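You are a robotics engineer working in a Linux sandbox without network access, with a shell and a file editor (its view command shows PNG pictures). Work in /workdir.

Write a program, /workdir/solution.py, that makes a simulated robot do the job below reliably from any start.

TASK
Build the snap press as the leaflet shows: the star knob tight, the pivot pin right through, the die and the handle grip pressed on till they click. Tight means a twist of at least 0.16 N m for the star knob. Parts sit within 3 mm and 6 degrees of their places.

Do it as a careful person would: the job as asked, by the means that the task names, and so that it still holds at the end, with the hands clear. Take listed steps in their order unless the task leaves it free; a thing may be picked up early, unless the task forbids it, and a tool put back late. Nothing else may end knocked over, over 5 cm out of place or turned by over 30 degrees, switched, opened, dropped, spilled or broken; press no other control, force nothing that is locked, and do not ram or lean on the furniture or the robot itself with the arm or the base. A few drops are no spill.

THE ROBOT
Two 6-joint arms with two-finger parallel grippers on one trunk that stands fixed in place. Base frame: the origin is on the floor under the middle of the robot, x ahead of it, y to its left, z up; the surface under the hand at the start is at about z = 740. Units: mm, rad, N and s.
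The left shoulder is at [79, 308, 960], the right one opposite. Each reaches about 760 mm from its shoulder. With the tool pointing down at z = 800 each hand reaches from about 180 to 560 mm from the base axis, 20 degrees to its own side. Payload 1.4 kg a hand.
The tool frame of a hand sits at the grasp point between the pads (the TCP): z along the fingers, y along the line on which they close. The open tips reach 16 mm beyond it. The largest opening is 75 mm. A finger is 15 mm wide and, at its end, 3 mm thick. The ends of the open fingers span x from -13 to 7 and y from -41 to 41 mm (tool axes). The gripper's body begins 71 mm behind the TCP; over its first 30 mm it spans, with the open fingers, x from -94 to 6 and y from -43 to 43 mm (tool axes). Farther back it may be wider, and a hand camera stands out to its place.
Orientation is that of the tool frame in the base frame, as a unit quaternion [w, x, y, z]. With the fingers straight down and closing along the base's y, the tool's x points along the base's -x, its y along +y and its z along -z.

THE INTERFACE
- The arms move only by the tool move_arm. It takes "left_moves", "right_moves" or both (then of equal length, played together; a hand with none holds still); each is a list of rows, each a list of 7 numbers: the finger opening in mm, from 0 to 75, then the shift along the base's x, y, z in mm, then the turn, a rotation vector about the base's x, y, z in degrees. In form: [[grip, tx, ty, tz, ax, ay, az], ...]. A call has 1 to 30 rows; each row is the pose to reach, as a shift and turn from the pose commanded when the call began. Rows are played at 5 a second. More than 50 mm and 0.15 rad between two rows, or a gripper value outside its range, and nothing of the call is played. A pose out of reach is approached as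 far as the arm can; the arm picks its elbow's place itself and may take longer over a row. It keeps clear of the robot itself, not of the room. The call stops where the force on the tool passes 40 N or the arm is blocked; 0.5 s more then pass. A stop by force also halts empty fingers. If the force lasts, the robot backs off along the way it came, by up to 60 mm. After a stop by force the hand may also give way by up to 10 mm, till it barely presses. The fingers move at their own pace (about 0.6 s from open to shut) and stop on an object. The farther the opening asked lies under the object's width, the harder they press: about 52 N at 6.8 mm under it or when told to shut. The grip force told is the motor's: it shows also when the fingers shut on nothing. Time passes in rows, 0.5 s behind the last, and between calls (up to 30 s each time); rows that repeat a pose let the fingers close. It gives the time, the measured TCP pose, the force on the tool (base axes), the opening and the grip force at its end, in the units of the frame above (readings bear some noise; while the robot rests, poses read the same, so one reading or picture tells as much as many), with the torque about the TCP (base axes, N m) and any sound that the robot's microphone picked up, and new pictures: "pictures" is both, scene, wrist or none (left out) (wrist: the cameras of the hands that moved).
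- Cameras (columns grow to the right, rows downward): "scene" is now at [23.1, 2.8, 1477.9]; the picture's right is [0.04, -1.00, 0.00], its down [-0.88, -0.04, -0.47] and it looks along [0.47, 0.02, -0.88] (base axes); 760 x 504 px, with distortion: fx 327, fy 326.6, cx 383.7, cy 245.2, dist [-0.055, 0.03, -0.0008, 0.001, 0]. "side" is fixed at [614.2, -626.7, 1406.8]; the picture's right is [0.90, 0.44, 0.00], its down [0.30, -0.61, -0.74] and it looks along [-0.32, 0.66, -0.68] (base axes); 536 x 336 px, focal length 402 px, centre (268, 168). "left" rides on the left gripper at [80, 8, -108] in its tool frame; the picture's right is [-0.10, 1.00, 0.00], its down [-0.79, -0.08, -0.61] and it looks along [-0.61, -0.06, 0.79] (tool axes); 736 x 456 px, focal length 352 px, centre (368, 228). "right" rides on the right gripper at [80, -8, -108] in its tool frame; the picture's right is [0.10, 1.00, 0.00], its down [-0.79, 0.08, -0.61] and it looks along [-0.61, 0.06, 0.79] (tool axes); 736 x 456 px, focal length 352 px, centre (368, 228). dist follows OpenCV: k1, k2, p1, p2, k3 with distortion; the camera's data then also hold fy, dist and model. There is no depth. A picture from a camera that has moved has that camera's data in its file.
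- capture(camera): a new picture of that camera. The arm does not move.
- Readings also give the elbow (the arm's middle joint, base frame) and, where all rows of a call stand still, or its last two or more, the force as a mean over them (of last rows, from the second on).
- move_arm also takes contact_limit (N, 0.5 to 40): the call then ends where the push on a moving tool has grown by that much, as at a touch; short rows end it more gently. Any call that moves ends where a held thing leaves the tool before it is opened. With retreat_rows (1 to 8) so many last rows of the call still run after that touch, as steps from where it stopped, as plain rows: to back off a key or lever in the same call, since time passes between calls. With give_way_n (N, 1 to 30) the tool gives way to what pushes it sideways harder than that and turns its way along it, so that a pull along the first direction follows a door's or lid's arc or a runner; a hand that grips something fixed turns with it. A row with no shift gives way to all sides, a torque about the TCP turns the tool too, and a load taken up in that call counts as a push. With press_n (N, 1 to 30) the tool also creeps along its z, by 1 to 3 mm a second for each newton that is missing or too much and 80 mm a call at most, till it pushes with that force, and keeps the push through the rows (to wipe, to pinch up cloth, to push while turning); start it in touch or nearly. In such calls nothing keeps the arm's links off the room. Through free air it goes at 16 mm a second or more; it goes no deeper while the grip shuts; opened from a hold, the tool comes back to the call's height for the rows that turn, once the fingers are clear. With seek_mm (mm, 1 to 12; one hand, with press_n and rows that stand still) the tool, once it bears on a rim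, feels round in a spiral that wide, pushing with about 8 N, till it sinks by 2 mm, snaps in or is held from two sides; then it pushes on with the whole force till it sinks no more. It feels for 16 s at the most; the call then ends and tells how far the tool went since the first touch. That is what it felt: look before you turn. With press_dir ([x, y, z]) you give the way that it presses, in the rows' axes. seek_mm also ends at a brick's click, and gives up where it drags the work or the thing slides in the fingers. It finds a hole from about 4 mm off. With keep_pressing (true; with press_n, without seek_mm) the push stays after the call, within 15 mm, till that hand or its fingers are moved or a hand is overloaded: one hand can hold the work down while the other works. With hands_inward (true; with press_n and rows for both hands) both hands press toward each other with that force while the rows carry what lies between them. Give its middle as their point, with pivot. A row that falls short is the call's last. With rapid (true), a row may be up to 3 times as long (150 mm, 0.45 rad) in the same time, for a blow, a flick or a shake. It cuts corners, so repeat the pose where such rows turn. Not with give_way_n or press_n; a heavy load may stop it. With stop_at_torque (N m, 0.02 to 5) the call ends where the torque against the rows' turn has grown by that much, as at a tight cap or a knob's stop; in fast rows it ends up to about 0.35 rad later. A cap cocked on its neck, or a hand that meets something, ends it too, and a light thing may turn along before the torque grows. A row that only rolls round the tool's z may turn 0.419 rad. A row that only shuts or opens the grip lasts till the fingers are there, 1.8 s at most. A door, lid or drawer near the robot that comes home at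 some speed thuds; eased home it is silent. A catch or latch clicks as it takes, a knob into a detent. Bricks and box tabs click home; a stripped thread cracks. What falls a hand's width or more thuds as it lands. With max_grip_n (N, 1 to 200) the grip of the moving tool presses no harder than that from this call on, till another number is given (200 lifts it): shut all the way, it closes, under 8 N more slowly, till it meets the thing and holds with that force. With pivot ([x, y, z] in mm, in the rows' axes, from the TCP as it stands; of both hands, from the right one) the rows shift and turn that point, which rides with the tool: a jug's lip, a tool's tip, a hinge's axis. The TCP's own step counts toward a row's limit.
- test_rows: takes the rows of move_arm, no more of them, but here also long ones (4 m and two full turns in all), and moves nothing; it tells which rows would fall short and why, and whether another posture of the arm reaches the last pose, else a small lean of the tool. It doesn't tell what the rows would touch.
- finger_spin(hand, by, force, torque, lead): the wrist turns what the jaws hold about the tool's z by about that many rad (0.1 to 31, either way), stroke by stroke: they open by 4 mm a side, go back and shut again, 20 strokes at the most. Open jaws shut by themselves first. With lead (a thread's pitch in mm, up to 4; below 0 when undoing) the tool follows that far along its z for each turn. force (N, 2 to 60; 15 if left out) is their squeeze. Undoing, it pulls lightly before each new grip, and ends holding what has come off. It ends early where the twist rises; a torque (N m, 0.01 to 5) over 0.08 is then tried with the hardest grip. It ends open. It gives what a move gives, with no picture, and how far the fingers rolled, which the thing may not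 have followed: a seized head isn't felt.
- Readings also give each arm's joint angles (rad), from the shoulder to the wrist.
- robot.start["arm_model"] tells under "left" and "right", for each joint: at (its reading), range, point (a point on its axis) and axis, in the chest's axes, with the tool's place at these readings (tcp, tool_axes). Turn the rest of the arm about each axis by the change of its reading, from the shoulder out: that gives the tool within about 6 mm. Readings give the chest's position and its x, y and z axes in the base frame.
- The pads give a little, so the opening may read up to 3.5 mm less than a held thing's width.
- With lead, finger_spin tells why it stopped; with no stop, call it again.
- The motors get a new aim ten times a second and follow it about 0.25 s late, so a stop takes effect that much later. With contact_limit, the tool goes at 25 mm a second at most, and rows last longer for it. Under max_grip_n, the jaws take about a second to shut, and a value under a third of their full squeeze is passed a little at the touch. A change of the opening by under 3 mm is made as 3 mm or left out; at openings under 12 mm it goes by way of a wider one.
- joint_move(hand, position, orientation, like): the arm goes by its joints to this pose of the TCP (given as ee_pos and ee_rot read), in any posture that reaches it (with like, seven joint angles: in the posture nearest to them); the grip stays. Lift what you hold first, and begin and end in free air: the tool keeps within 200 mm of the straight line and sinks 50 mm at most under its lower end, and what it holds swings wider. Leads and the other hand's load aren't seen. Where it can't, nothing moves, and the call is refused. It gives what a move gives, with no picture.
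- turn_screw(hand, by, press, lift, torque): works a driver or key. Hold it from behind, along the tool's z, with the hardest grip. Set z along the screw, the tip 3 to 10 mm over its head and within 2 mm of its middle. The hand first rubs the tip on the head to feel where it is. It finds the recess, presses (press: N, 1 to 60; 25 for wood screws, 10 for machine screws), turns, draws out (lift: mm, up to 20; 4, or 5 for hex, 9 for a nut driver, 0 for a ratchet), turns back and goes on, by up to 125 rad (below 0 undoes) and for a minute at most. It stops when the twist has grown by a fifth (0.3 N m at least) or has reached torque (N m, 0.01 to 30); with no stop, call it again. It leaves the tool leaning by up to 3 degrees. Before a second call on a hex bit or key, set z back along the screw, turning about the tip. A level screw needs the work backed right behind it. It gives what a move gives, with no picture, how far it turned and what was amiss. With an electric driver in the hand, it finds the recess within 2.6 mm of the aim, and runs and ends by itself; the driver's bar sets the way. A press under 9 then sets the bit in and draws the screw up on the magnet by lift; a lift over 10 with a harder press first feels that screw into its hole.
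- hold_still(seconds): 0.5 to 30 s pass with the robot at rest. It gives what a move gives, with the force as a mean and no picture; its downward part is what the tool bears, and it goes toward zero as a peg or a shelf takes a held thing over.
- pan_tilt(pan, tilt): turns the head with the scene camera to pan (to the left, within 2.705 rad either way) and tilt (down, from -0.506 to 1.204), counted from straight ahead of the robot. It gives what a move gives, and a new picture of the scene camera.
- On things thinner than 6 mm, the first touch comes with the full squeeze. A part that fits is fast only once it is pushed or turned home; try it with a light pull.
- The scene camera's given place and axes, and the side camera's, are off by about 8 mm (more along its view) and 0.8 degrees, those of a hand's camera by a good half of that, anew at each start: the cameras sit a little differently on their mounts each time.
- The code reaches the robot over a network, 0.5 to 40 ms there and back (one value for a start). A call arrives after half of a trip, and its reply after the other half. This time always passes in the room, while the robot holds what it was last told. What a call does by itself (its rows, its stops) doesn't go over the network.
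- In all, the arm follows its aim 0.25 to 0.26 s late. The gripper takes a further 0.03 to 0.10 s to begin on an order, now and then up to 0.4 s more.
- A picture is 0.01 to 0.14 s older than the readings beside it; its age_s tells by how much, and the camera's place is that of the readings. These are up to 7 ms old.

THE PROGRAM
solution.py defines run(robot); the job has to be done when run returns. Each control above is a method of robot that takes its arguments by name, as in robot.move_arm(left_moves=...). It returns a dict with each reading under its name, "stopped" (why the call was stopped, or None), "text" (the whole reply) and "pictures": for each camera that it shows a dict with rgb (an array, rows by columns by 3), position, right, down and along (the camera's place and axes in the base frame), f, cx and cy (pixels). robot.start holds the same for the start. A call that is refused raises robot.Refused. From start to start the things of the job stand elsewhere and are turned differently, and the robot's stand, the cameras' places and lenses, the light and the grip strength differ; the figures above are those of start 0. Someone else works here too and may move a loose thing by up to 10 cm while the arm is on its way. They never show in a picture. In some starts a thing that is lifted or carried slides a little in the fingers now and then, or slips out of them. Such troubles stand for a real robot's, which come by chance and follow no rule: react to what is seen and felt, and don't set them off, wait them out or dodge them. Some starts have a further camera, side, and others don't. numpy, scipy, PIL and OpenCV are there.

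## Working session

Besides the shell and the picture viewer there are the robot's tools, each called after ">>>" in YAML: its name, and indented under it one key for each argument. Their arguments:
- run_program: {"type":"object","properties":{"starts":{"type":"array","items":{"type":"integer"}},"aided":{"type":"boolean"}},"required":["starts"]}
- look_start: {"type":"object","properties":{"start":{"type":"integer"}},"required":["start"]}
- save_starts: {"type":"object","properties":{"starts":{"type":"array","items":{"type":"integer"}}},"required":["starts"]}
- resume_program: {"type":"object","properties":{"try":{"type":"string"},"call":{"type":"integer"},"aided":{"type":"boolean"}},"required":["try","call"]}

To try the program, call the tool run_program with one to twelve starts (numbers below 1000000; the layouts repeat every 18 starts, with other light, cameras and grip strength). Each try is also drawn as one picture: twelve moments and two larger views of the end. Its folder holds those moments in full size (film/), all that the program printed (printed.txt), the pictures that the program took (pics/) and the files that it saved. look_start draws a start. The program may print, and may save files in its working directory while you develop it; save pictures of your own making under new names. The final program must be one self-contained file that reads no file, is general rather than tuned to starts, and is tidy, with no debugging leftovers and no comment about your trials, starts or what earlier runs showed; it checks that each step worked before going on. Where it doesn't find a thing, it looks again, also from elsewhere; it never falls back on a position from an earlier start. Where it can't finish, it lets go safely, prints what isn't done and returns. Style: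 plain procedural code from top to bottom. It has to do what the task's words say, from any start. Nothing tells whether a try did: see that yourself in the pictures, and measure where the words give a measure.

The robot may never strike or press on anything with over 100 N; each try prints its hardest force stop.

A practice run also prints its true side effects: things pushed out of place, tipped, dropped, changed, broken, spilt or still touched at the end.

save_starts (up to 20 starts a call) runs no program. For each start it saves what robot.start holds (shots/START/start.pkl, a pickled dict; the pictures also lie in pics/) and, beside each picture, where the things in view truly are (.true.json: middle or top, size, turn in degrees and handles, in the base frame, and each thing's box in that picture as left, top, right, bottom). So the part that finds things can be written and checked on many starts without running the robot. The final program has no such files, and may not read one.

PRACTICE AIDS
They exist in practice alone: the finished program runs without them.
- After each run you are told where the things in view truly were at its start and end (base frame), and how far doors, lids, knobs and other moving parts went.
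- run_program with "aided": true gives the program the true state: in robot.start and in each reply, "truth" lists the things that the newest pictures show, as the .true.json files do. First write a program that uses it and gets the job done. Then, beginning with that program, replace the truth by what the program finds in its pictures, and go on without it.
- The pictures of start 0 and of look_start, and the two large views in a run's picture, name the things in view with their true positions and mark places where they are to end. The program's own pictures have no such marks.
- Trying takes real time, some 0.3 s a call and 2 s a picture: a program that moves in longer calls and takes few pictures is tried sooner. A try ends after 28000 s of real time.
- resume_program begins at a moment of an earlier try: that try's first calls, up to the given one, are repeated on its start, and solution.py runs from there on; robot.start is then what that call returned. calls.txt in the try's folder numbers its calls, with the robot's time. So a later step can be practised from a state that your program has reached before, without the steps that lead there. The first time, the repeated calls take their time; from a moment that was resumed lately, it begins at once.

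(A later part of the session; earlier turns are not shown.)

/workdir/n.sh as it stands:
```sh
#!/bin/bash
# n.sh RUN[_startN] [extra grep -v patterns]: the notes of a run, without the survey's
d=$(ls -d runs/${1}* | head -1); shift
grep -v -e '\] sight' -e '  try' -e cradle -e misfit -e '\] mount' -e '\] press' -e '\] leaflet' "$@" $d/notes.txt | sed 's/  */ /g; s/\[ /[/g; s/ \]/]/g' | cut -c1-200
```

View /workdir/v/a.png

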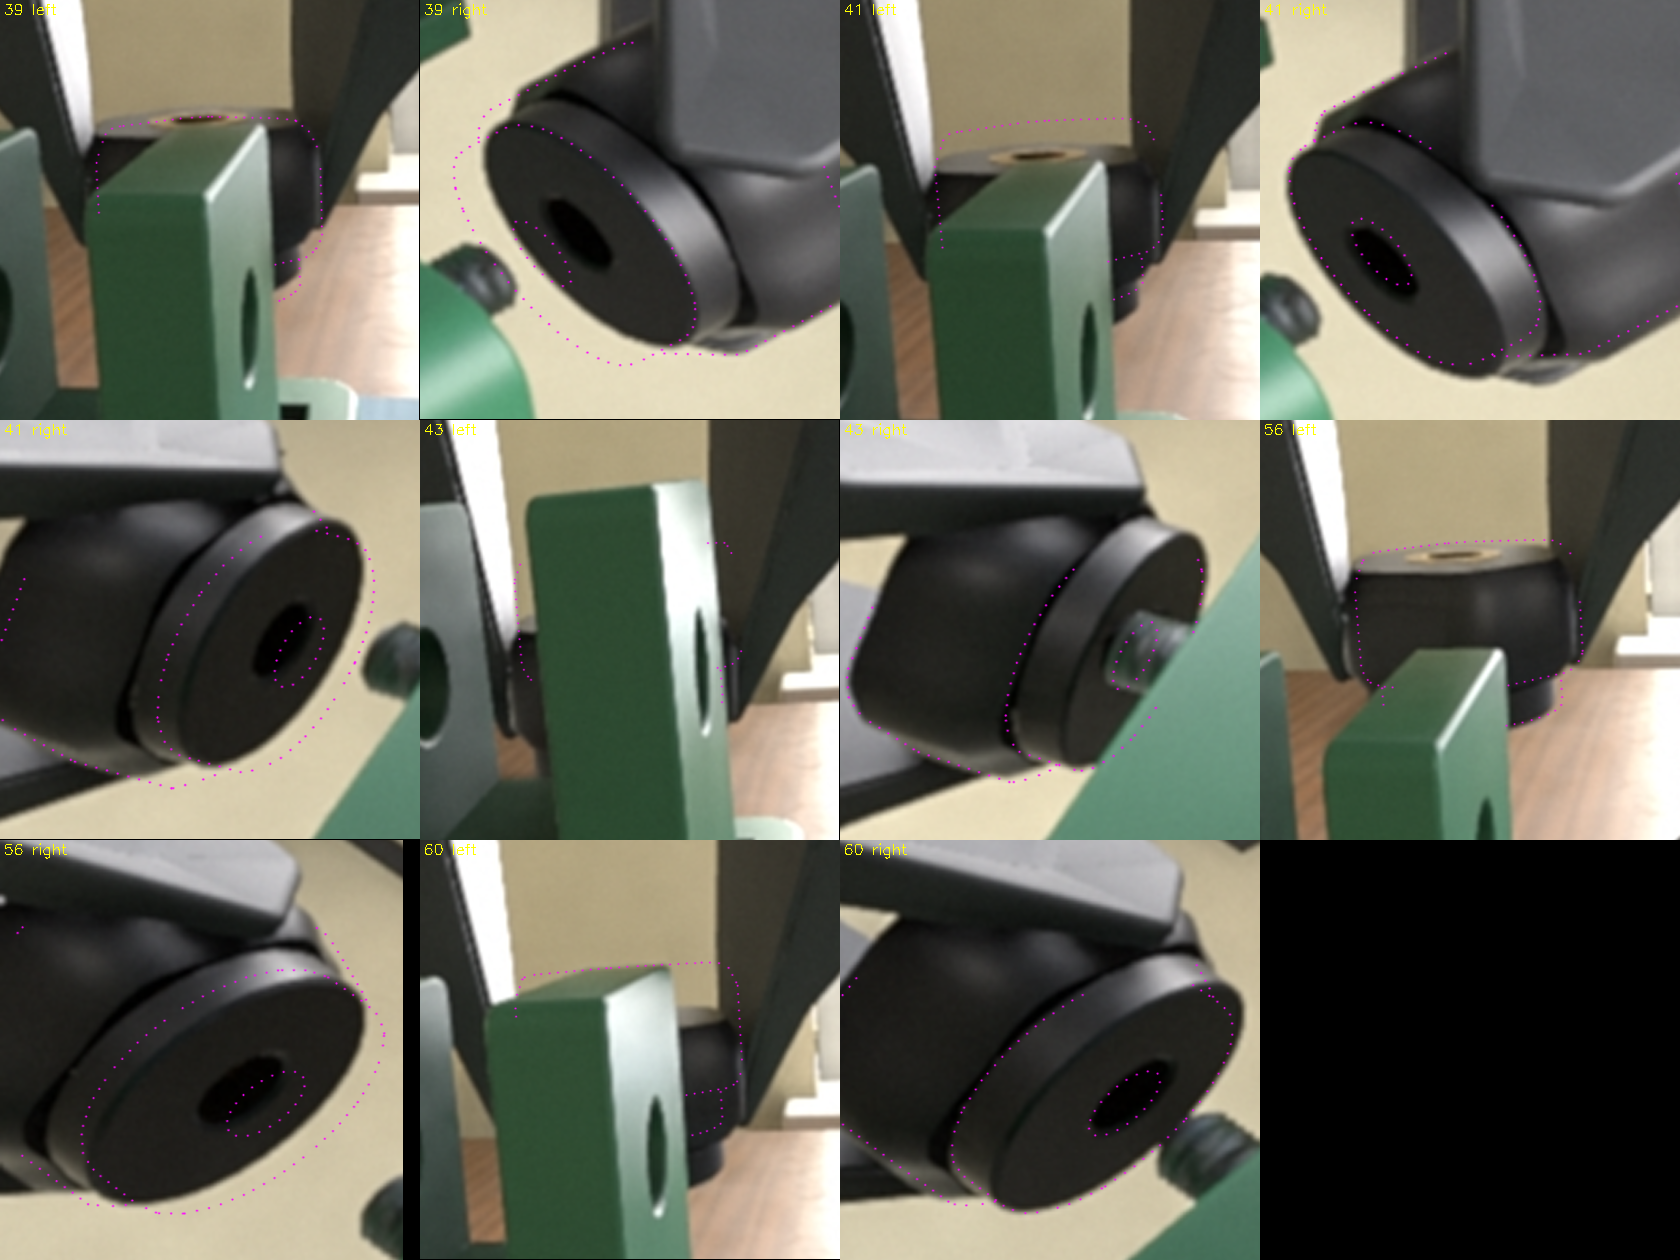

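```bash
cd /workdir && ./n.sh 049_start116 -e ' feed ' | awk '/DONE head/{f=1} /k046/{exit} f' | grep -e anchor -e measure -e watch | cut -c1-150; ./n.sh 049_start121 -e ' feed ' | awk '/DONE head/{f=1} /k091/{exit} f' | grep -e anchor -e measure -e watch | cut -c1-150; python3 vk.py 049_start116 41,60 knob -f
```

```text
[144 71] watch [-107.68 -87.9 -66.25] own [-28.91 133.77 41.02] 1017
[150 71] anchor left 0.0 0 [0. 0. 0. 0. 0. 0.]
[150 71] anchor right 0.35 196 [7.3 5.8 1.9 1.9 -1.4 0.8]
[150 71] measure knob k035@222 0.41 [72, 90] [0.51 0.36] by [-1.7 1. -0.5 -0. 1. 0.3] seat [-0.3 -2.3 39. -1. -0.3 -0.] sd [0.5 0.79 0.56]
[153 71] anchor left 0.0 0 [0. 0. 0. 0. 0. 0.]
[153 71] anchor right 0.34 199 [7.1 5.8 2. 1.9 -1.3 0.8]
[153 71] measure knob k037@227 0.38 [68, 102] [0.47 0.34] by [-0.6 0.6 -0.6 -0.2 0. 0.1] seat [0.1 -0.1 36.3 0. -0.3 0.] sd [0.49 0.78 0.53]
[159 71] anchor left 0.17 8 [0.2 0. 0. 0. -0. 0.]
[159 71] anchor right 0.32 201 [6.6 5.2 2.2 2. -1.5 0.6]
[159 71] measure knob k039@235 0.37 [48, 101] [0.43 0.36] by [0.4 -1. -0.1 -0.6 -0.4 -0.] seat [1.5 0.2 25.5 0.6 -0.5 0.] sd [0.51 0.76 0.46]
[161 73] watch [-119.32 67.34 -70.82] own [-109.09 -86.99 -70.57] 1054
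[161 73] anchor left 0.18 8 [0.2 0. 0. 0. -0. 0.]
[161 73] anchor right 0.32 203 [6.6 5.2 2.2 2. -1.5 0.6]
[161 73] anchor right 0.38 210 [8.3 -1.9 -1.2 -1.1 -0.1 -0.8]
[161 75] measure knob k041@241 0.47 [51, 96, 84] [0.17 0.53 0.59] by [0.6 0.7 5.7 2.1 -0.3 0.2] seat [0.6 0.7 31. 0.3 1.7 0.] sd [0.36 0.38 0.32]
[214 75] anchor left 0.18 16 [-0.8 -0. -0. 0. 0. -0.1]
[214 75] anchor right 0.38 205 [8.5 -1.9 -1.3 -1. -0.1 -0.5]
[214 76] measure knob k043@296 0.41 [23, 68] [0.34 0.46] by [1.9 0.2 5.9 -0.2 -2.9 -0.3] seat [3.7 -2.7 21.9 2.5 -0.1 0.] sd [0.61 0.49 0.54]
[217 77] anchor left 0.14 7 [0. 0. -0. 0. -0. 0.]
[217 77] anchor right 0.38 210 [8.3 -1.8 -1.1 -1. -0.1 -0.4]
[217 78] measure knob k045@301 0.38 [15, 72] [0.13 0.46] by [5.5 -0.7 -16.9 -0.4 8.8 0.1] seat [7.1 -4.7 24.6 -3.3 -2.4 -0.] sd [0.69 0.51 0.51]
[253 116] watch [-120.11 -67.17 -59.88] own [10.5 141.31 30.27] 1128
[255 116] anchor left 0.0 0 [0. 0. 0. 0. 0. 0.]
[255 116] anchor right 0.42 155 [-2.5 1.4 4.2 0.7 -0.3 0.1]
[255 117] measure knob k062@359 0.48 [58, 101] [0.4 0.54] by [-1.8 -0.8 -1.3 -0.4 -1. -0.3] seat [1.2 -2.2 35.9 1. -0.4 0.] sd [0.57 0.68 0.47]
[258 117] anchor left 0.0 0 [0. 0. 0. 0. 0. 0.]
[258 117] anchor right 0.43 154 [-2.6 1.3 4.2 0.7 -0.3 0.]
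[258 117] measure knob k064@364 0.53 [54, 101] [0.47 0.58] by [-1. 0.5 0.3 0.2 -0.4 0.3] seat [-0.8 -1. 36.6 0.5 0.4 -0.] sd [0.61 0.69 0.48]
[260 117] anchor left 0.0 0 [0. 0. 0. 0. 0. 0.]
[260 117] anchor right 0.43 154 [-2.5 1.4 4.3 0.8 -0.2 -0.]
[260 117] measure knob k066@368 0.5 [41, 101] [0.34 0.58] by [-0.3 0.4 -0. -0.1 0.9 -0.3] seat [-0.5 0.3 25.7 -1.1 -0.5 0.] sd [0.59 0.69 0.44]
[262 118] watch [-36.07 -157.87 84.12] own [-120.11 -67.18 -64.62] 1152
[262 118] anchor left 0.0 0 [0. 0. 0. 0. 0. 0.]
[262 118] anchor right 0.44 152 [-2.4 1.6 4.3 0.7 -0.3 -0.1]
[262 118] anchor right 0.69 107 [-3.1 0.4 2.3 0.2 -0.4 -0.9]
[262 120] measure knob k068@374 0.44 [41, 99, 96] [0.31 0.58 0.36] by [0.8 -2.6 1.2 0.2 1.1 0.4] seat [2.1 1.2 26.9 -2.2 -0.3 0.] sd [0.5 0.4 0.35]
[293 121] anchor left 0.0 0 [0. 0. 0. 0. 0. 0.]
[293 121] anchor right 0.67 98 [-3.5 0.6 1.7 0.2 -0.3 -0.9]
[293 121] measure knob k070@407 0.53 [19, 95] [0.43 0.58] by [-0. -1.9 -0. -0.2 -0.6 0.2] seat [2.8 -0.6 17.4 0.6 0.2 0.] sd [1.04 0.49 0.85]
[295 121] anchor left 0.0 0 [0. 0. 0. 0. 0. 0.]
[295 121] anchor right 0.67 104 [-3.4 0.8 1.6 0.3 -0.4 -0.9]
[295 121] measure knob k072@411 0.51 [39, 99] [0.34 0.6] by [-0.2 -0.3 0.4 -0.2 -0.4 -0.1] seat [0.1 -0.2 25.7 0.4 -0.3 -0.] sd [1.01 0.46 0.67]
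[297 122] watch [-151.52 -4.33 -65.62] own [-38.62 -156.8 81.16] 1155
[297 122] anchor left 0.0 0 [0. 0. 0. 0. 0. 0.]
[297 122] anchor right 0.68 106 [-3.4 0.7 1.7 0.2 -0.4 -0.9]
[297 122] anchor right 0.62 131 [-2.9 2.1 2.4 0.6 -0.4 -0.3]
[297 122] measure knob k074@417 0.57 [40, 98, 94] [0.38 0.62 0.63] by [0. 0.7 0.3 0.5 0. 0.1] seat [-0.6 -0.1 25.4 0.4 0.2 0.] sd [0.31 0.38 0.36]
[311 122] anchor left 0.0 0 [0. 0. 0. 0. 0. 0.]
[311 122] anchor right 0.66 108 [-2.9 1.9 2.7 0.4 -0.4 -0.3]
[311 122] measure knob k076@433 0.61 [11, 76] [0.78 0.62] by [-0.2 4. -1.4 -0. -1.1 -0.4] seat [-5.6 -0.8 6.4 0.6 0.5 -0.] sd [0.43 1.08 0.61]
[317 123] anchor left 0.0 0 [0. 0. 0. 0. 0. 0.]
[317 123] anchor right 0.63 124 [-2.9 1.9 2.4 0.6 -0.4 -0.4]
[317 123] measure knob k078@441 0.57 [47, 91] [0.37 0.7] by [-1.3 -0.1 -1.4 -0.4 -4.5 -0.1] seat [2.1 0.9 26.9 -0.6 -0.9 0.] sd [0.34 0.73 0.46]
[319 131] watch [-46.83 -135. 56.63] own [-151.83 -8.04 -66.36] 1147
[319 131] anchor left 0.0 0 [0. 0. 0. 0. 0. 0.]
[319 131] anchor right 0.61 125 [-2.7 2. 2.3 0.7 -0.4 -0.3]
[319 131] anchor right 0.55 124 [-3.4 1.6 1.5 0.6 0.2 -0.9]
[319 131] measure knob k080@447 0.54 [46, 90, 63] [0.35 0.68 0.52] by [0.2 -2.2 1.5 0.1 0.5 0.1] seat [4.2 1. 28.4 -1. -0.7 -0.] sd [0.33 0.42 0.35]
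[352 131] anchor left 0.0 0 [0. 0. 0. 0. 0. 0.]
[352 131] anchor right 0.64 111 [-3.3 0.3 3.2 0.2 -0.3 -1.]
[352 131] measure knob k082@482 0.52 [18, 105] [0.46 0.55] by [-0.5 -1.5 -0.7 0.1 0.3 0.3] seat [0.1 -0.8 14.9 -0.3 1. -0.] sd [0.88 0.51 0.78]
[356 131] anchor left 0.0 0 [0. 0. 0. 0. 0. 0.]
[356 131] anchor right 0.55 125 [-3.3 1.5 1.4 0.6 0.2 -1.]
[356 131] measure knob k084@488 0.56 [36, 103] [0.43 0.62] by [0.5 1.1 1.2 -0. -0.4 -0.2] seat [-0.7 1.3 27. 0.6 -0.2 -0.] sd [0.91 0.48 0.56]
[359 132] anchor left 0.0 0 [0. 0. 0. 0. 0. 0.]
[359 132] anchor right 0.55 123 [-3.4 1.5 1.4 0.7 0.2 -0.9]
[359 132] measure knob k086@493 0.56 [37, 109] [0.48 0.6] by [-0.5 0.6 -0.1 -0.3 0.2 0.] seat [-1. -0.2 25.9 -0.1 -0.4 0.] sd [0.88 0.47 0.61]
[361 133] watch [-127.86 -43. -53.5] own [-45.04 -134.66 54.4] 1153
[361 133] anchor left 0.0 0 [0. 0. 0. 0. 0. 0.]
[361 133] anchor right 0.56 127 [-3.4 0.7 2.5 0.3 0.1 -1.]
[361 133] anchor right 0.58 161 [-2.7 2.4 3.1 0.6 -0.5 -0.6]
[361 135] measure knob k088@499 0.48 [38, 82, 107] [0.11 0.52 0.59] by [-0.8 -0.2 -0.8 0.1 0.8 0.1] seat [-0.2 -1.8 27. -1. -0.4 -0.] sd [0.34 0.39 0.
[376 135] anchor left 0.0 0 [0. 0. 0. 0. 0. 0.]
[376 135] anchor right 0.65 142 [-2.5 2.1 3.2 0.4 -0.5 -0.7]
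[376 135] measure knob k090@516 0.52 [13, 88] [0.69 0.51] by [-1.5 2.2 -2.3 0.1 2.3 0.1] seat [-5.4 -2.5 6.5 -2.8 0.7 0.] sd [0.55 0.84 0.6]
```

View /workdir/v/a.png

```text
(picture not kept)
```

```bash
cd /workdir && cat src/c_vision.py src/g_calib.py
```

```text
# ------------------------------------------------------------------ pictures

def paint_score(colours, paint):
    """How well colours suit a paint, from 0 to 1."""
    r, g, b = colours[..., 0], colours[..., 1], colours[..., 2]
    top = np.maximum(np.maximum(r, g), b) + 8
    if paint == 'green':
        return ramp((g - np.maximum(r, b * 1.04)) / top, .03, .13) * ramp((g - r) / top, .1, .25)
    if paint == 'red':
        return ramp((r - np.maximum(g, b)) / top, .3, .5) * ramp((g - b) / top, .2, .1)
    if paint == 'brass':
        return ramp((np.minimum(g, r) - b) / top, .25, .42) * ramp((r - g) / top, -.1, 0)
    if paint == 'wood':
        return ramp((r - b) / top, .1, .2) * ramp((r - g) / top, .3, .2)
    if paint == 'board':
        return ramp((b - r) / top, -.12, 0) * ramp((g - b) / top, .2, .1)
    if paint in ('steel', 'coil', 'black', 'finger', 'paper'):
        return ramp((top - 8 - np.minimum(np.minimum(r, g), b)) / (top + 15), .42, .25)
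    return np.ones_like(r)


def project(view, X):
    """Pixels of points given in the camera's frame."""
    return X[..., :2] / np.maximum(X[..., 2:], 1e-3) * view['f'] + view['centre']


def in_picture(view, X, border=4):
    uv = project(view, X)
    return (X[..., 2] > 25) & np.all((uv > border) & (uv < np.array(view['rgb'].shape[1::-1]) - 1 - border), -1)


def ray_entry(solid_, eye, rays):
    """At what multiple of their length rays enter a solid; infinite where they miss it."""
    entry = np.full(len(rays), np.inf)
    middle = solid_['middle'] - eye
    near = np.nonzero(middle @ middle - (rays @ middle) ** 2 / np.sum(rays * rays, 1) < solid_['radius'] ** 2)[0]
    if len(near):
        planes = solid_['planes']
        slope = rays[near] @ planes[:, :3].T + 1e-12
        t = -(planes[:, :3] @ eye + planes[:, 3]) / slope
        first, last = np.where(slope < 0, t, -np.inf).max(1), np.where(slope > 0, t, np.inf).min(1)
        entry[near] = np.where((first < last) & (last > 0), first, np.inf)
    return entry


def outline(view, model, T, others=(), spacing=4.):
    """Points on the visible edges of a model at pose T in the camera's frame, with their normals."""
    V, ends, kind = model['V'], model['ends'], model['kind']
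    facing = np.einsum('ekj,ej->ek', model['normals'], unit(inv(T)[:3, 3] - V[ends[:, 0]]))
    rim = (facing[:, 0] * facing[:, 1] < 0) & (kind != DRAWN)
    shown = rim | (kind == CREASE) & (facing.min(1) > .12) | (kind == DRAWN) & (facing[:, 0] > .2)
    shown = np.nonzero(shown & (model['paint'] != PAINTS.index('none')))[0]
    A, B = apply(T, V[ends[shown, 0]]), apply(T, V[ends[shown, 1]])
    length = norm(np.cross(B - A, unit(A + B))) * view['f'] / np.maximum((A[:, 2] + B[:, 2]) / 2, 60)
    run_up = np.cumsum(length)
    stations = np.arange(spacing / 2, length.sum(), spacing)
    k = np.minimum(np.searchsorted(run_up, stations), len(length) - 1)
    X = B[k] - (B - A)[k] * ((run_up[k] - stations) / length[k])[:, None]
    inside = in_picture(view, X)
    edge, along, X = shown[k][inside], (B - A)[k][inside], X[inside]

    def flat(direction):
        return (direction - X * direction[:, 2:] / X[:, 2:])[:, :2]
    normal = unit(flat(along))[:, ::-1] * [1, -1]
    outward = np.where(kind[edge, None] == DRAWN, model['normals'][edge, 1], model['normals'][edge].sum(1))
    normal *= np.where(np.sum(normal * flat(outward @ T[:3, :3].T), 1) < 0, -1, 1)[:, None]

    # One ray just inside each edge tells if it is hidden, one just outside what lies behind it.
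    n, aside = len(X), np.c_[normal, np.zeros(len(X))] * X[:, 2:] / view['f']
    rays = np.vstack([X - .3 * aside, X + 1.5 * aside])
    clear = 1 - .8 / norm(X) - .004 * (kind[edge] == DRAWN)
    seen, behind, depth = np.ones(n, bool), np.zeros(n, int), np.full(n, np.inf)
    for j, (other, place) in enumerate([(model, T)] + list(others)):
        eye, local = inv(place)[:3, 3], rays @ place[:3, :3]
        for number, solid_ in enumerate(other['solids']):
            entry = ray_entry(solid_, eye, local)
            if j == 0:
                entry[np.tile(model['owner'][edge] == number, 2)] = np.inf
            seen &= (entry[:n] > clear) & (entry[n:] > .96)
            behind[entry[n:] < depth] = solid_['paint']
            depth = np.minimum(depth, entry[n:])
    paint = model['paint'][edge]
    faint = (kind[edge] != DRAWN) & (~rim[edge] | (behind == paint))
    seen &= ~(faint & rim[edge] & (depth < 1.012))
    points = dict(X=apply(inv(T), X), uv=project(view, X), normal=normal, paint=paint, faint=faint, edge=edge)
    return {key: value[seen] for key, value in points.items()}


def edge_gate(paint, inner, outer):
    """How well the colours on the two sides of an edge suit a thing of this paint."""
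    within, beyond = paint_score(inner, paint), paint_score(outer, paint)
    darker = ramp((outer.mean(-1) - inner.mean(-1)) / (outer.mean(-1) + 10), -.05, .25)
    if paint in ('green', 'red', 'brass', 'board', 'wood', 'paper'):
        return within * (1 - .9 * beyond)
    if paint in ('black', 'finger'):
        return within * np.maximum(.3 + .7 * darker, 1 - beyond)
    return darker if paint == 'hole' else within


def find_edges(view, points, reach):
    """The best edges along each point's normal: their offsets in pixels, and their weights."""
    s, normal = np.arange(-reach - 4, reach + 4.01, .5), points['normal']
    image, colour = view['rgb'].astype(np.float32), 0
    for k in (-1, 0, 1):
        P = (points['uv'] + k * normal[:, ::-1] * [-1, 1])[:, None] + normal[:, None] * s[:, None]
        colour = colour + cv2.remap(image, P.astype(np.float32), None, cv2.INTER_LINEAR, borderMode=cv2.BORDER_REPLICATE) / 3
    change = colour[:, 3:] - colour[:, :-3]
    grey = change.mean(2)
    slope = np.sqrt(grey ** 2 + 3 * np.mean((change - grey[..., None]) ** 2, 2))
    s, colour = (s[3:] + s[:-3]) / 2, (colour[:, 1:-2] + colour[:, 2:-1]) / 2
    before, peak, after = slope[:, 4:-6], slope[:, 5:-5], slope[:, 6:-4]
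    offset = s[5:-5] + .25 * np.clip((after - before) / np.maximum(2 * peak - before - after, 1e-6), -1, 1)
    inner, outer = colour[:, :-10], colour[:, 10:]
    contrast = peak / (12 + .12 * np.maximum(inner.mean(2), outer.mean(2)))
    weight = contrast ** 2 / (contrast ** 2 + .25) * ((peak >= before) & (peak > after))
    weight *= ramp(peak / (cv2.dilate(slope, np.ones((1, 13), np.uint8))[:, 5:-5] + 1e-3), .1, .6)
    for paint in np.unique(points['paint']):
        i, name = points['paint'] == paint, PAINTS[paint]
        weight[i] *= np.where(points['faint'][i, None], .4 * paint_score(inner[i], name) * paint_score(outer[i], name),
                              .03 + .97 * edge_gate(name, inner[i], outer[i]))
    best = np.argsort(-weight, 1)[:, :5]
    return np.take_along_axis(offset, best, 1), np.take_along_axis(weight, best, 1)


def pull(view, points, edges, T, blur):
    """How the edges found pull on a model at pose T: normal equations for a step, and their support."""
    X, (offset, weight) = apply(T, points['X']), edges
    moved = np.sum((project(view, X) - points['uv']) * points['normal'], 1)
    near = weight * np.exp(-.5 * ((offset - moved[:, None]) / blur) ** 2)
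    total = near.sum(1)
    miss = (near * offset).sum(1) / np.maximum(total, 1e-9) - moved
    trust = total / (total + .25) / (blur ** 2 + 1)
    by_shift = np.c_[points['normal'], -np.sum(points['normal'] * X[:, :2], 1) / X[:, 2]] * view['f'] / X[:, 2:]
    by_shift = by_shift @ T[:3, :3]
    J = np.c_[by_shift, np.cross(points['X'], by_shift)]
    return J.T @ (J * trust[:, None]), J.T @ (trust * miss), near.max(1)[~points['faint']]


WIDE = ((20, (10, 7, 5)), (10, (4, 3, 2)), (5, (2, 1.2, 1)))
NEAR = ((8, (4, 3, 2)), (5, (2, 1.2, 1)))
FINE = ((4, (1.5, 1)),)


def shot(view, camera, slack, others=()):
    """A picture for fitting: its camera's pose, that pose's covariance, and what else stands in it."""
    return dict(view=view, look=inv(camera), slack=slack, others=[(m, inv(camera) @ T) for m, T in others])


def fit(model, T, doubt, shots, rounds=NEAR, prior=None):
    """Lays a model onto the edges in several pictures, from pose T.

    The pose is known beforehand as prior, with covariance doubt. Gives the pose, its covariance,
    the share of its outline that lies on edges, and what each picture says by itself.
    """
    prior, known = T if prior is None else prior, np.linalg.inv(doubt)
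    each = [dict(shot=s, T=s['look'] @ T, H=np.zeros((6, 6)), g=np.zeros(6), support=np.zeros(0)) for s in shots]
    H = known
    for reach, blurs in rounds:
        live = []
        for e in each:
            e['points'] = outline(e['shot']['view'], model, e['T'], e['shot']['others'])
            if len(e['points']['X']) >= 6:
                e['edges'] = find_edges(e['shot']['view'], e['points'], reach)
                live.append(e)
        for blur in np.repeat(blurs, 3):
            H, g = known, -known @ gap(prior, T)
            for e in live:
                e['H'], e['g'], e['support'] = pull(e['shot']['view'], e['points'], e['edges'], e['T'], blur)
                e['g'] = e['g'] + e['H'] @ gap(e['shot']['look'] @ T, e['T'])
                carry = adjoint(inv(e['T']))
                e['slack'] = carry @ e['shot']['slack'] @ carry.T
                e['share'] = np.linalg.inv(np.eye(6) + e['H'] @ e['slack'])
                H, g = H + e['share'] @ e['H'], g + e['share'] @ e['g']
            move = np.linalg.solve(H, g)
            T = T @ step(move)
            for e in live:
                e['g'] = e['g'] - e['H'] @ move
                e['T'] = e['shot']['look'] @ T @ step(e['slack'] @ e['share'] @ e['g'])
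    support = np.concatenate([e['support'] for e in each] + [np.zeros(0)])
    return dict(T=T, doubt=np.linalg.inv(H), score=support.sum() / (len(support) + 4), count=len(support), each=each)


# ------------------------------------------------------------------ calibrating the arms on the press

POSTURE_SLACK = spread(.4, .1)
RIGID = spread(.05, .02)


def nominal_mount(hand):
    s = SIDE[hand]
    along, right = unit([-.61, -.06 * s, .79]), np.array([-.0985 * s, .995, 0])
    right = unit(right - along * (along @ right))
    return pose(np.array([right, np.cross(along, right), along]).T, (80, 8 * s, -108))


def new_view(rgb, f, centre, **more):
    return dict(rgb=rgb, f=float(f), centre=np.array(centre, float) - .5, **more)


def arms_as_balls(*hands):
    return [balls_at(arm, arm['q'], arm['opening']) for arm in map(state['arms'].get, hands)]


def take_view(arm):
    """A picture of a hand's camera, with all that is needed to tell where it was taken."""
    picture, other = state['robot'].capture(camera=arm['hand'])['pictures'][arm['hand']], partner_of(arm)
    return new_view(picture['rgb'], picture['f'], (picture['cx'], picture['cy']), hand=arm['hand'],
                    read=arm['read'], way=arm['way'], load=arm['load'], width=min(arm['width'], 75),
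                    arms=arms_as_balls(other['hand']), partner=(round(other['width']), other['T']))


def camera_of(view):
    """A view's camera pose by its arm's calibration, and how that pose depends on the calibration."""
    arm = state['arms'][view['hand']]
    terms = error_terms(view['read'], view['way'], view['load'])
    frames = chain(view['read'] + np.sum(arm['model'][OFFSET.start:].reshape(4, 6) * terms, 0))
    eye = step(arm['model'][TOOL]) @ arm['mount']
    to_tool = adjoint(inv(eye)) @ adjoint(pose(frames[6, :3, :3].T))
    by_joint = to_tool @ screws(frames)
    J = np.hstack([adjoint(inv(frames[6] @ eye)), adjoint(inv(arm['mount']))] + [by_joint * row for row in terms])
    return foot(arm) @ frames[6] @ eye, J


def camera_doubt(view):
    J = camera_of(view)[1]
    return J @ state['arms'][view['hand']]['doubt'] @ J.T + POSTURE_SLACK


def fingers_in(view, camera):
    """The hand's own fingers as a thing that stands in its picture."""
    return fingers(round(view['width'])), camera @ inv(state['arms'][view['hand']]['mount'])


def world_shot(view, *without, slack=POSTURE_SLACK * 2, camera=None):
    """A view made ready for fitting a thing in the work frame."""
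    others = [(MODELS[name], T) for name, T in state['things'].items() if name not in without]
    if 'hand' not in view:
        return shot(view, view['camera'], spread(2, .25), others)
    camera = camera_of(view)[0] if camera is None else camera
    width, T = view['partner']
    return shot(view, camera, slack, others + [fingers_in(view, camera), (fingers(width), T)])


def find_mount(arm, views):
    """Finds where the camera sits on the hand from the fingers in its pictures."""
    nominal = nominal_mount(arm['hand'])
    carry = adjoint(nominal)
    doubt = carry @ spread(5, .4) @ carry.T
    shots = [shot(view, nominal, RIGID) for view in views]
    tries = [fit(fingers(75), shift(0, y, z), doubt, shots[:2], WIDE, np.eye(4)) for y in (-5, 0, 5) for z in (-5, 0, 5)]
    found = fit(fingers(75), max(tries, key=lambda t: t['score'])['T'], doubt, shots, NEAR, np.eye(4))
    note('mount', arm['hand'], found['score'], gap(nominal, inv(found['T']) @ nominal))  #DBG
    arm['mount'] = inv(found['T']) @ nominal


def sight_press(view):
    """Measures a view's camera pose on the press, and notes it for the calibration if it is sound."""
    picture, doubt = world_shot(view, 'base', 'board', slack=RIGID), camera_doubt(view)
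    camera = inv(picture['look'])
    unsure = math.sqrt(np.trace(doubt[3:5, 3:5]) + np.trace(doubt[:2, :2]) / 250 ** 2)
    starts = [np.eye(4)]
    if unsure > .025:
        turns = grid(*[np.arange(-3, 4) * .055] * 2)
        starts = [camera @ step([0, 0, 0, a, b, 0]) @ picture['look']
                  for a, b in zip(*turns) if math.hypot(a, b) < 2.5 * unsure]
    doubt = adjoint(camera) @ doubt @ adjoint(camera).T * 2
    rounds = WIDE if unsure > .008 else NEAR
    tries = [fit(MODELS['press'], T, doubt, [picture], rounds[:2], np.eye(4)) for T in starts]
    found = fit(MODELS['press'], max(tries, key=merit)['T'], doubt, [picture], FINE, np.eye(4))
    note('sight', view['hand'], round(unsure / DEG, 2), round(found['score'], 2), found['count'])  #DBG
    if found['score'] < .4 or found['count'] < (150 if unsure > .025 else 40):
        return False
    seen = found['each'][0]
    carry = adjoint(inv(seen['T']))
    H, g = carry.T @ seen['H'] @ carry, -carry.T @ seen['g']
    share = np.linalg.inv(np.eye(6) + H @ POSTURE_SLACK)
    view['sighting'] = inv(picture['look'] @ found['T']), share @ H, share @ g
    return True


def merit(found):
    return found['score'] * found['count'] ** .25


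def calibrate(arm):
    """Fits an arm's errors to all its sightings of the press; those that disagree count less."""
    for turn in range(4):
        H = np.diag(DOUBT ** -2.)
        g = H @ (USUAL - arm['model'])
        for view in arm['sightings']:
            (camera, J), (seen, A, b) = camera_of(view), view['sighting']
            b = b - A @ gap(seen, camera)
            view['misfit'] = b @ np.linalg.solve(A + np.linalg.inv(spread(50, 10)), b)
            weight = 1 / (1 + view['misfit'] / 25) if turn else 1
            H, g = H + weight * J.T @ A @ J, g + weight * J.T @ b
        arm['doubt'] = np.linalg.inv(H)
        arm['model'] = arm['model'] + arm['doubt'] @ g
    place_arm(arm)


def learn_from(view):
    """Improves the arm's calibration with a new view, if the press shows in it."""
    if sight_press(view):
        arm = state['arms'][view['hand']]
        arm['sightings'].append({key: view[key] for key in ('hand', 'read', 'way', 'load', 'sighting')})
        calibrate(arm)
    return view
```

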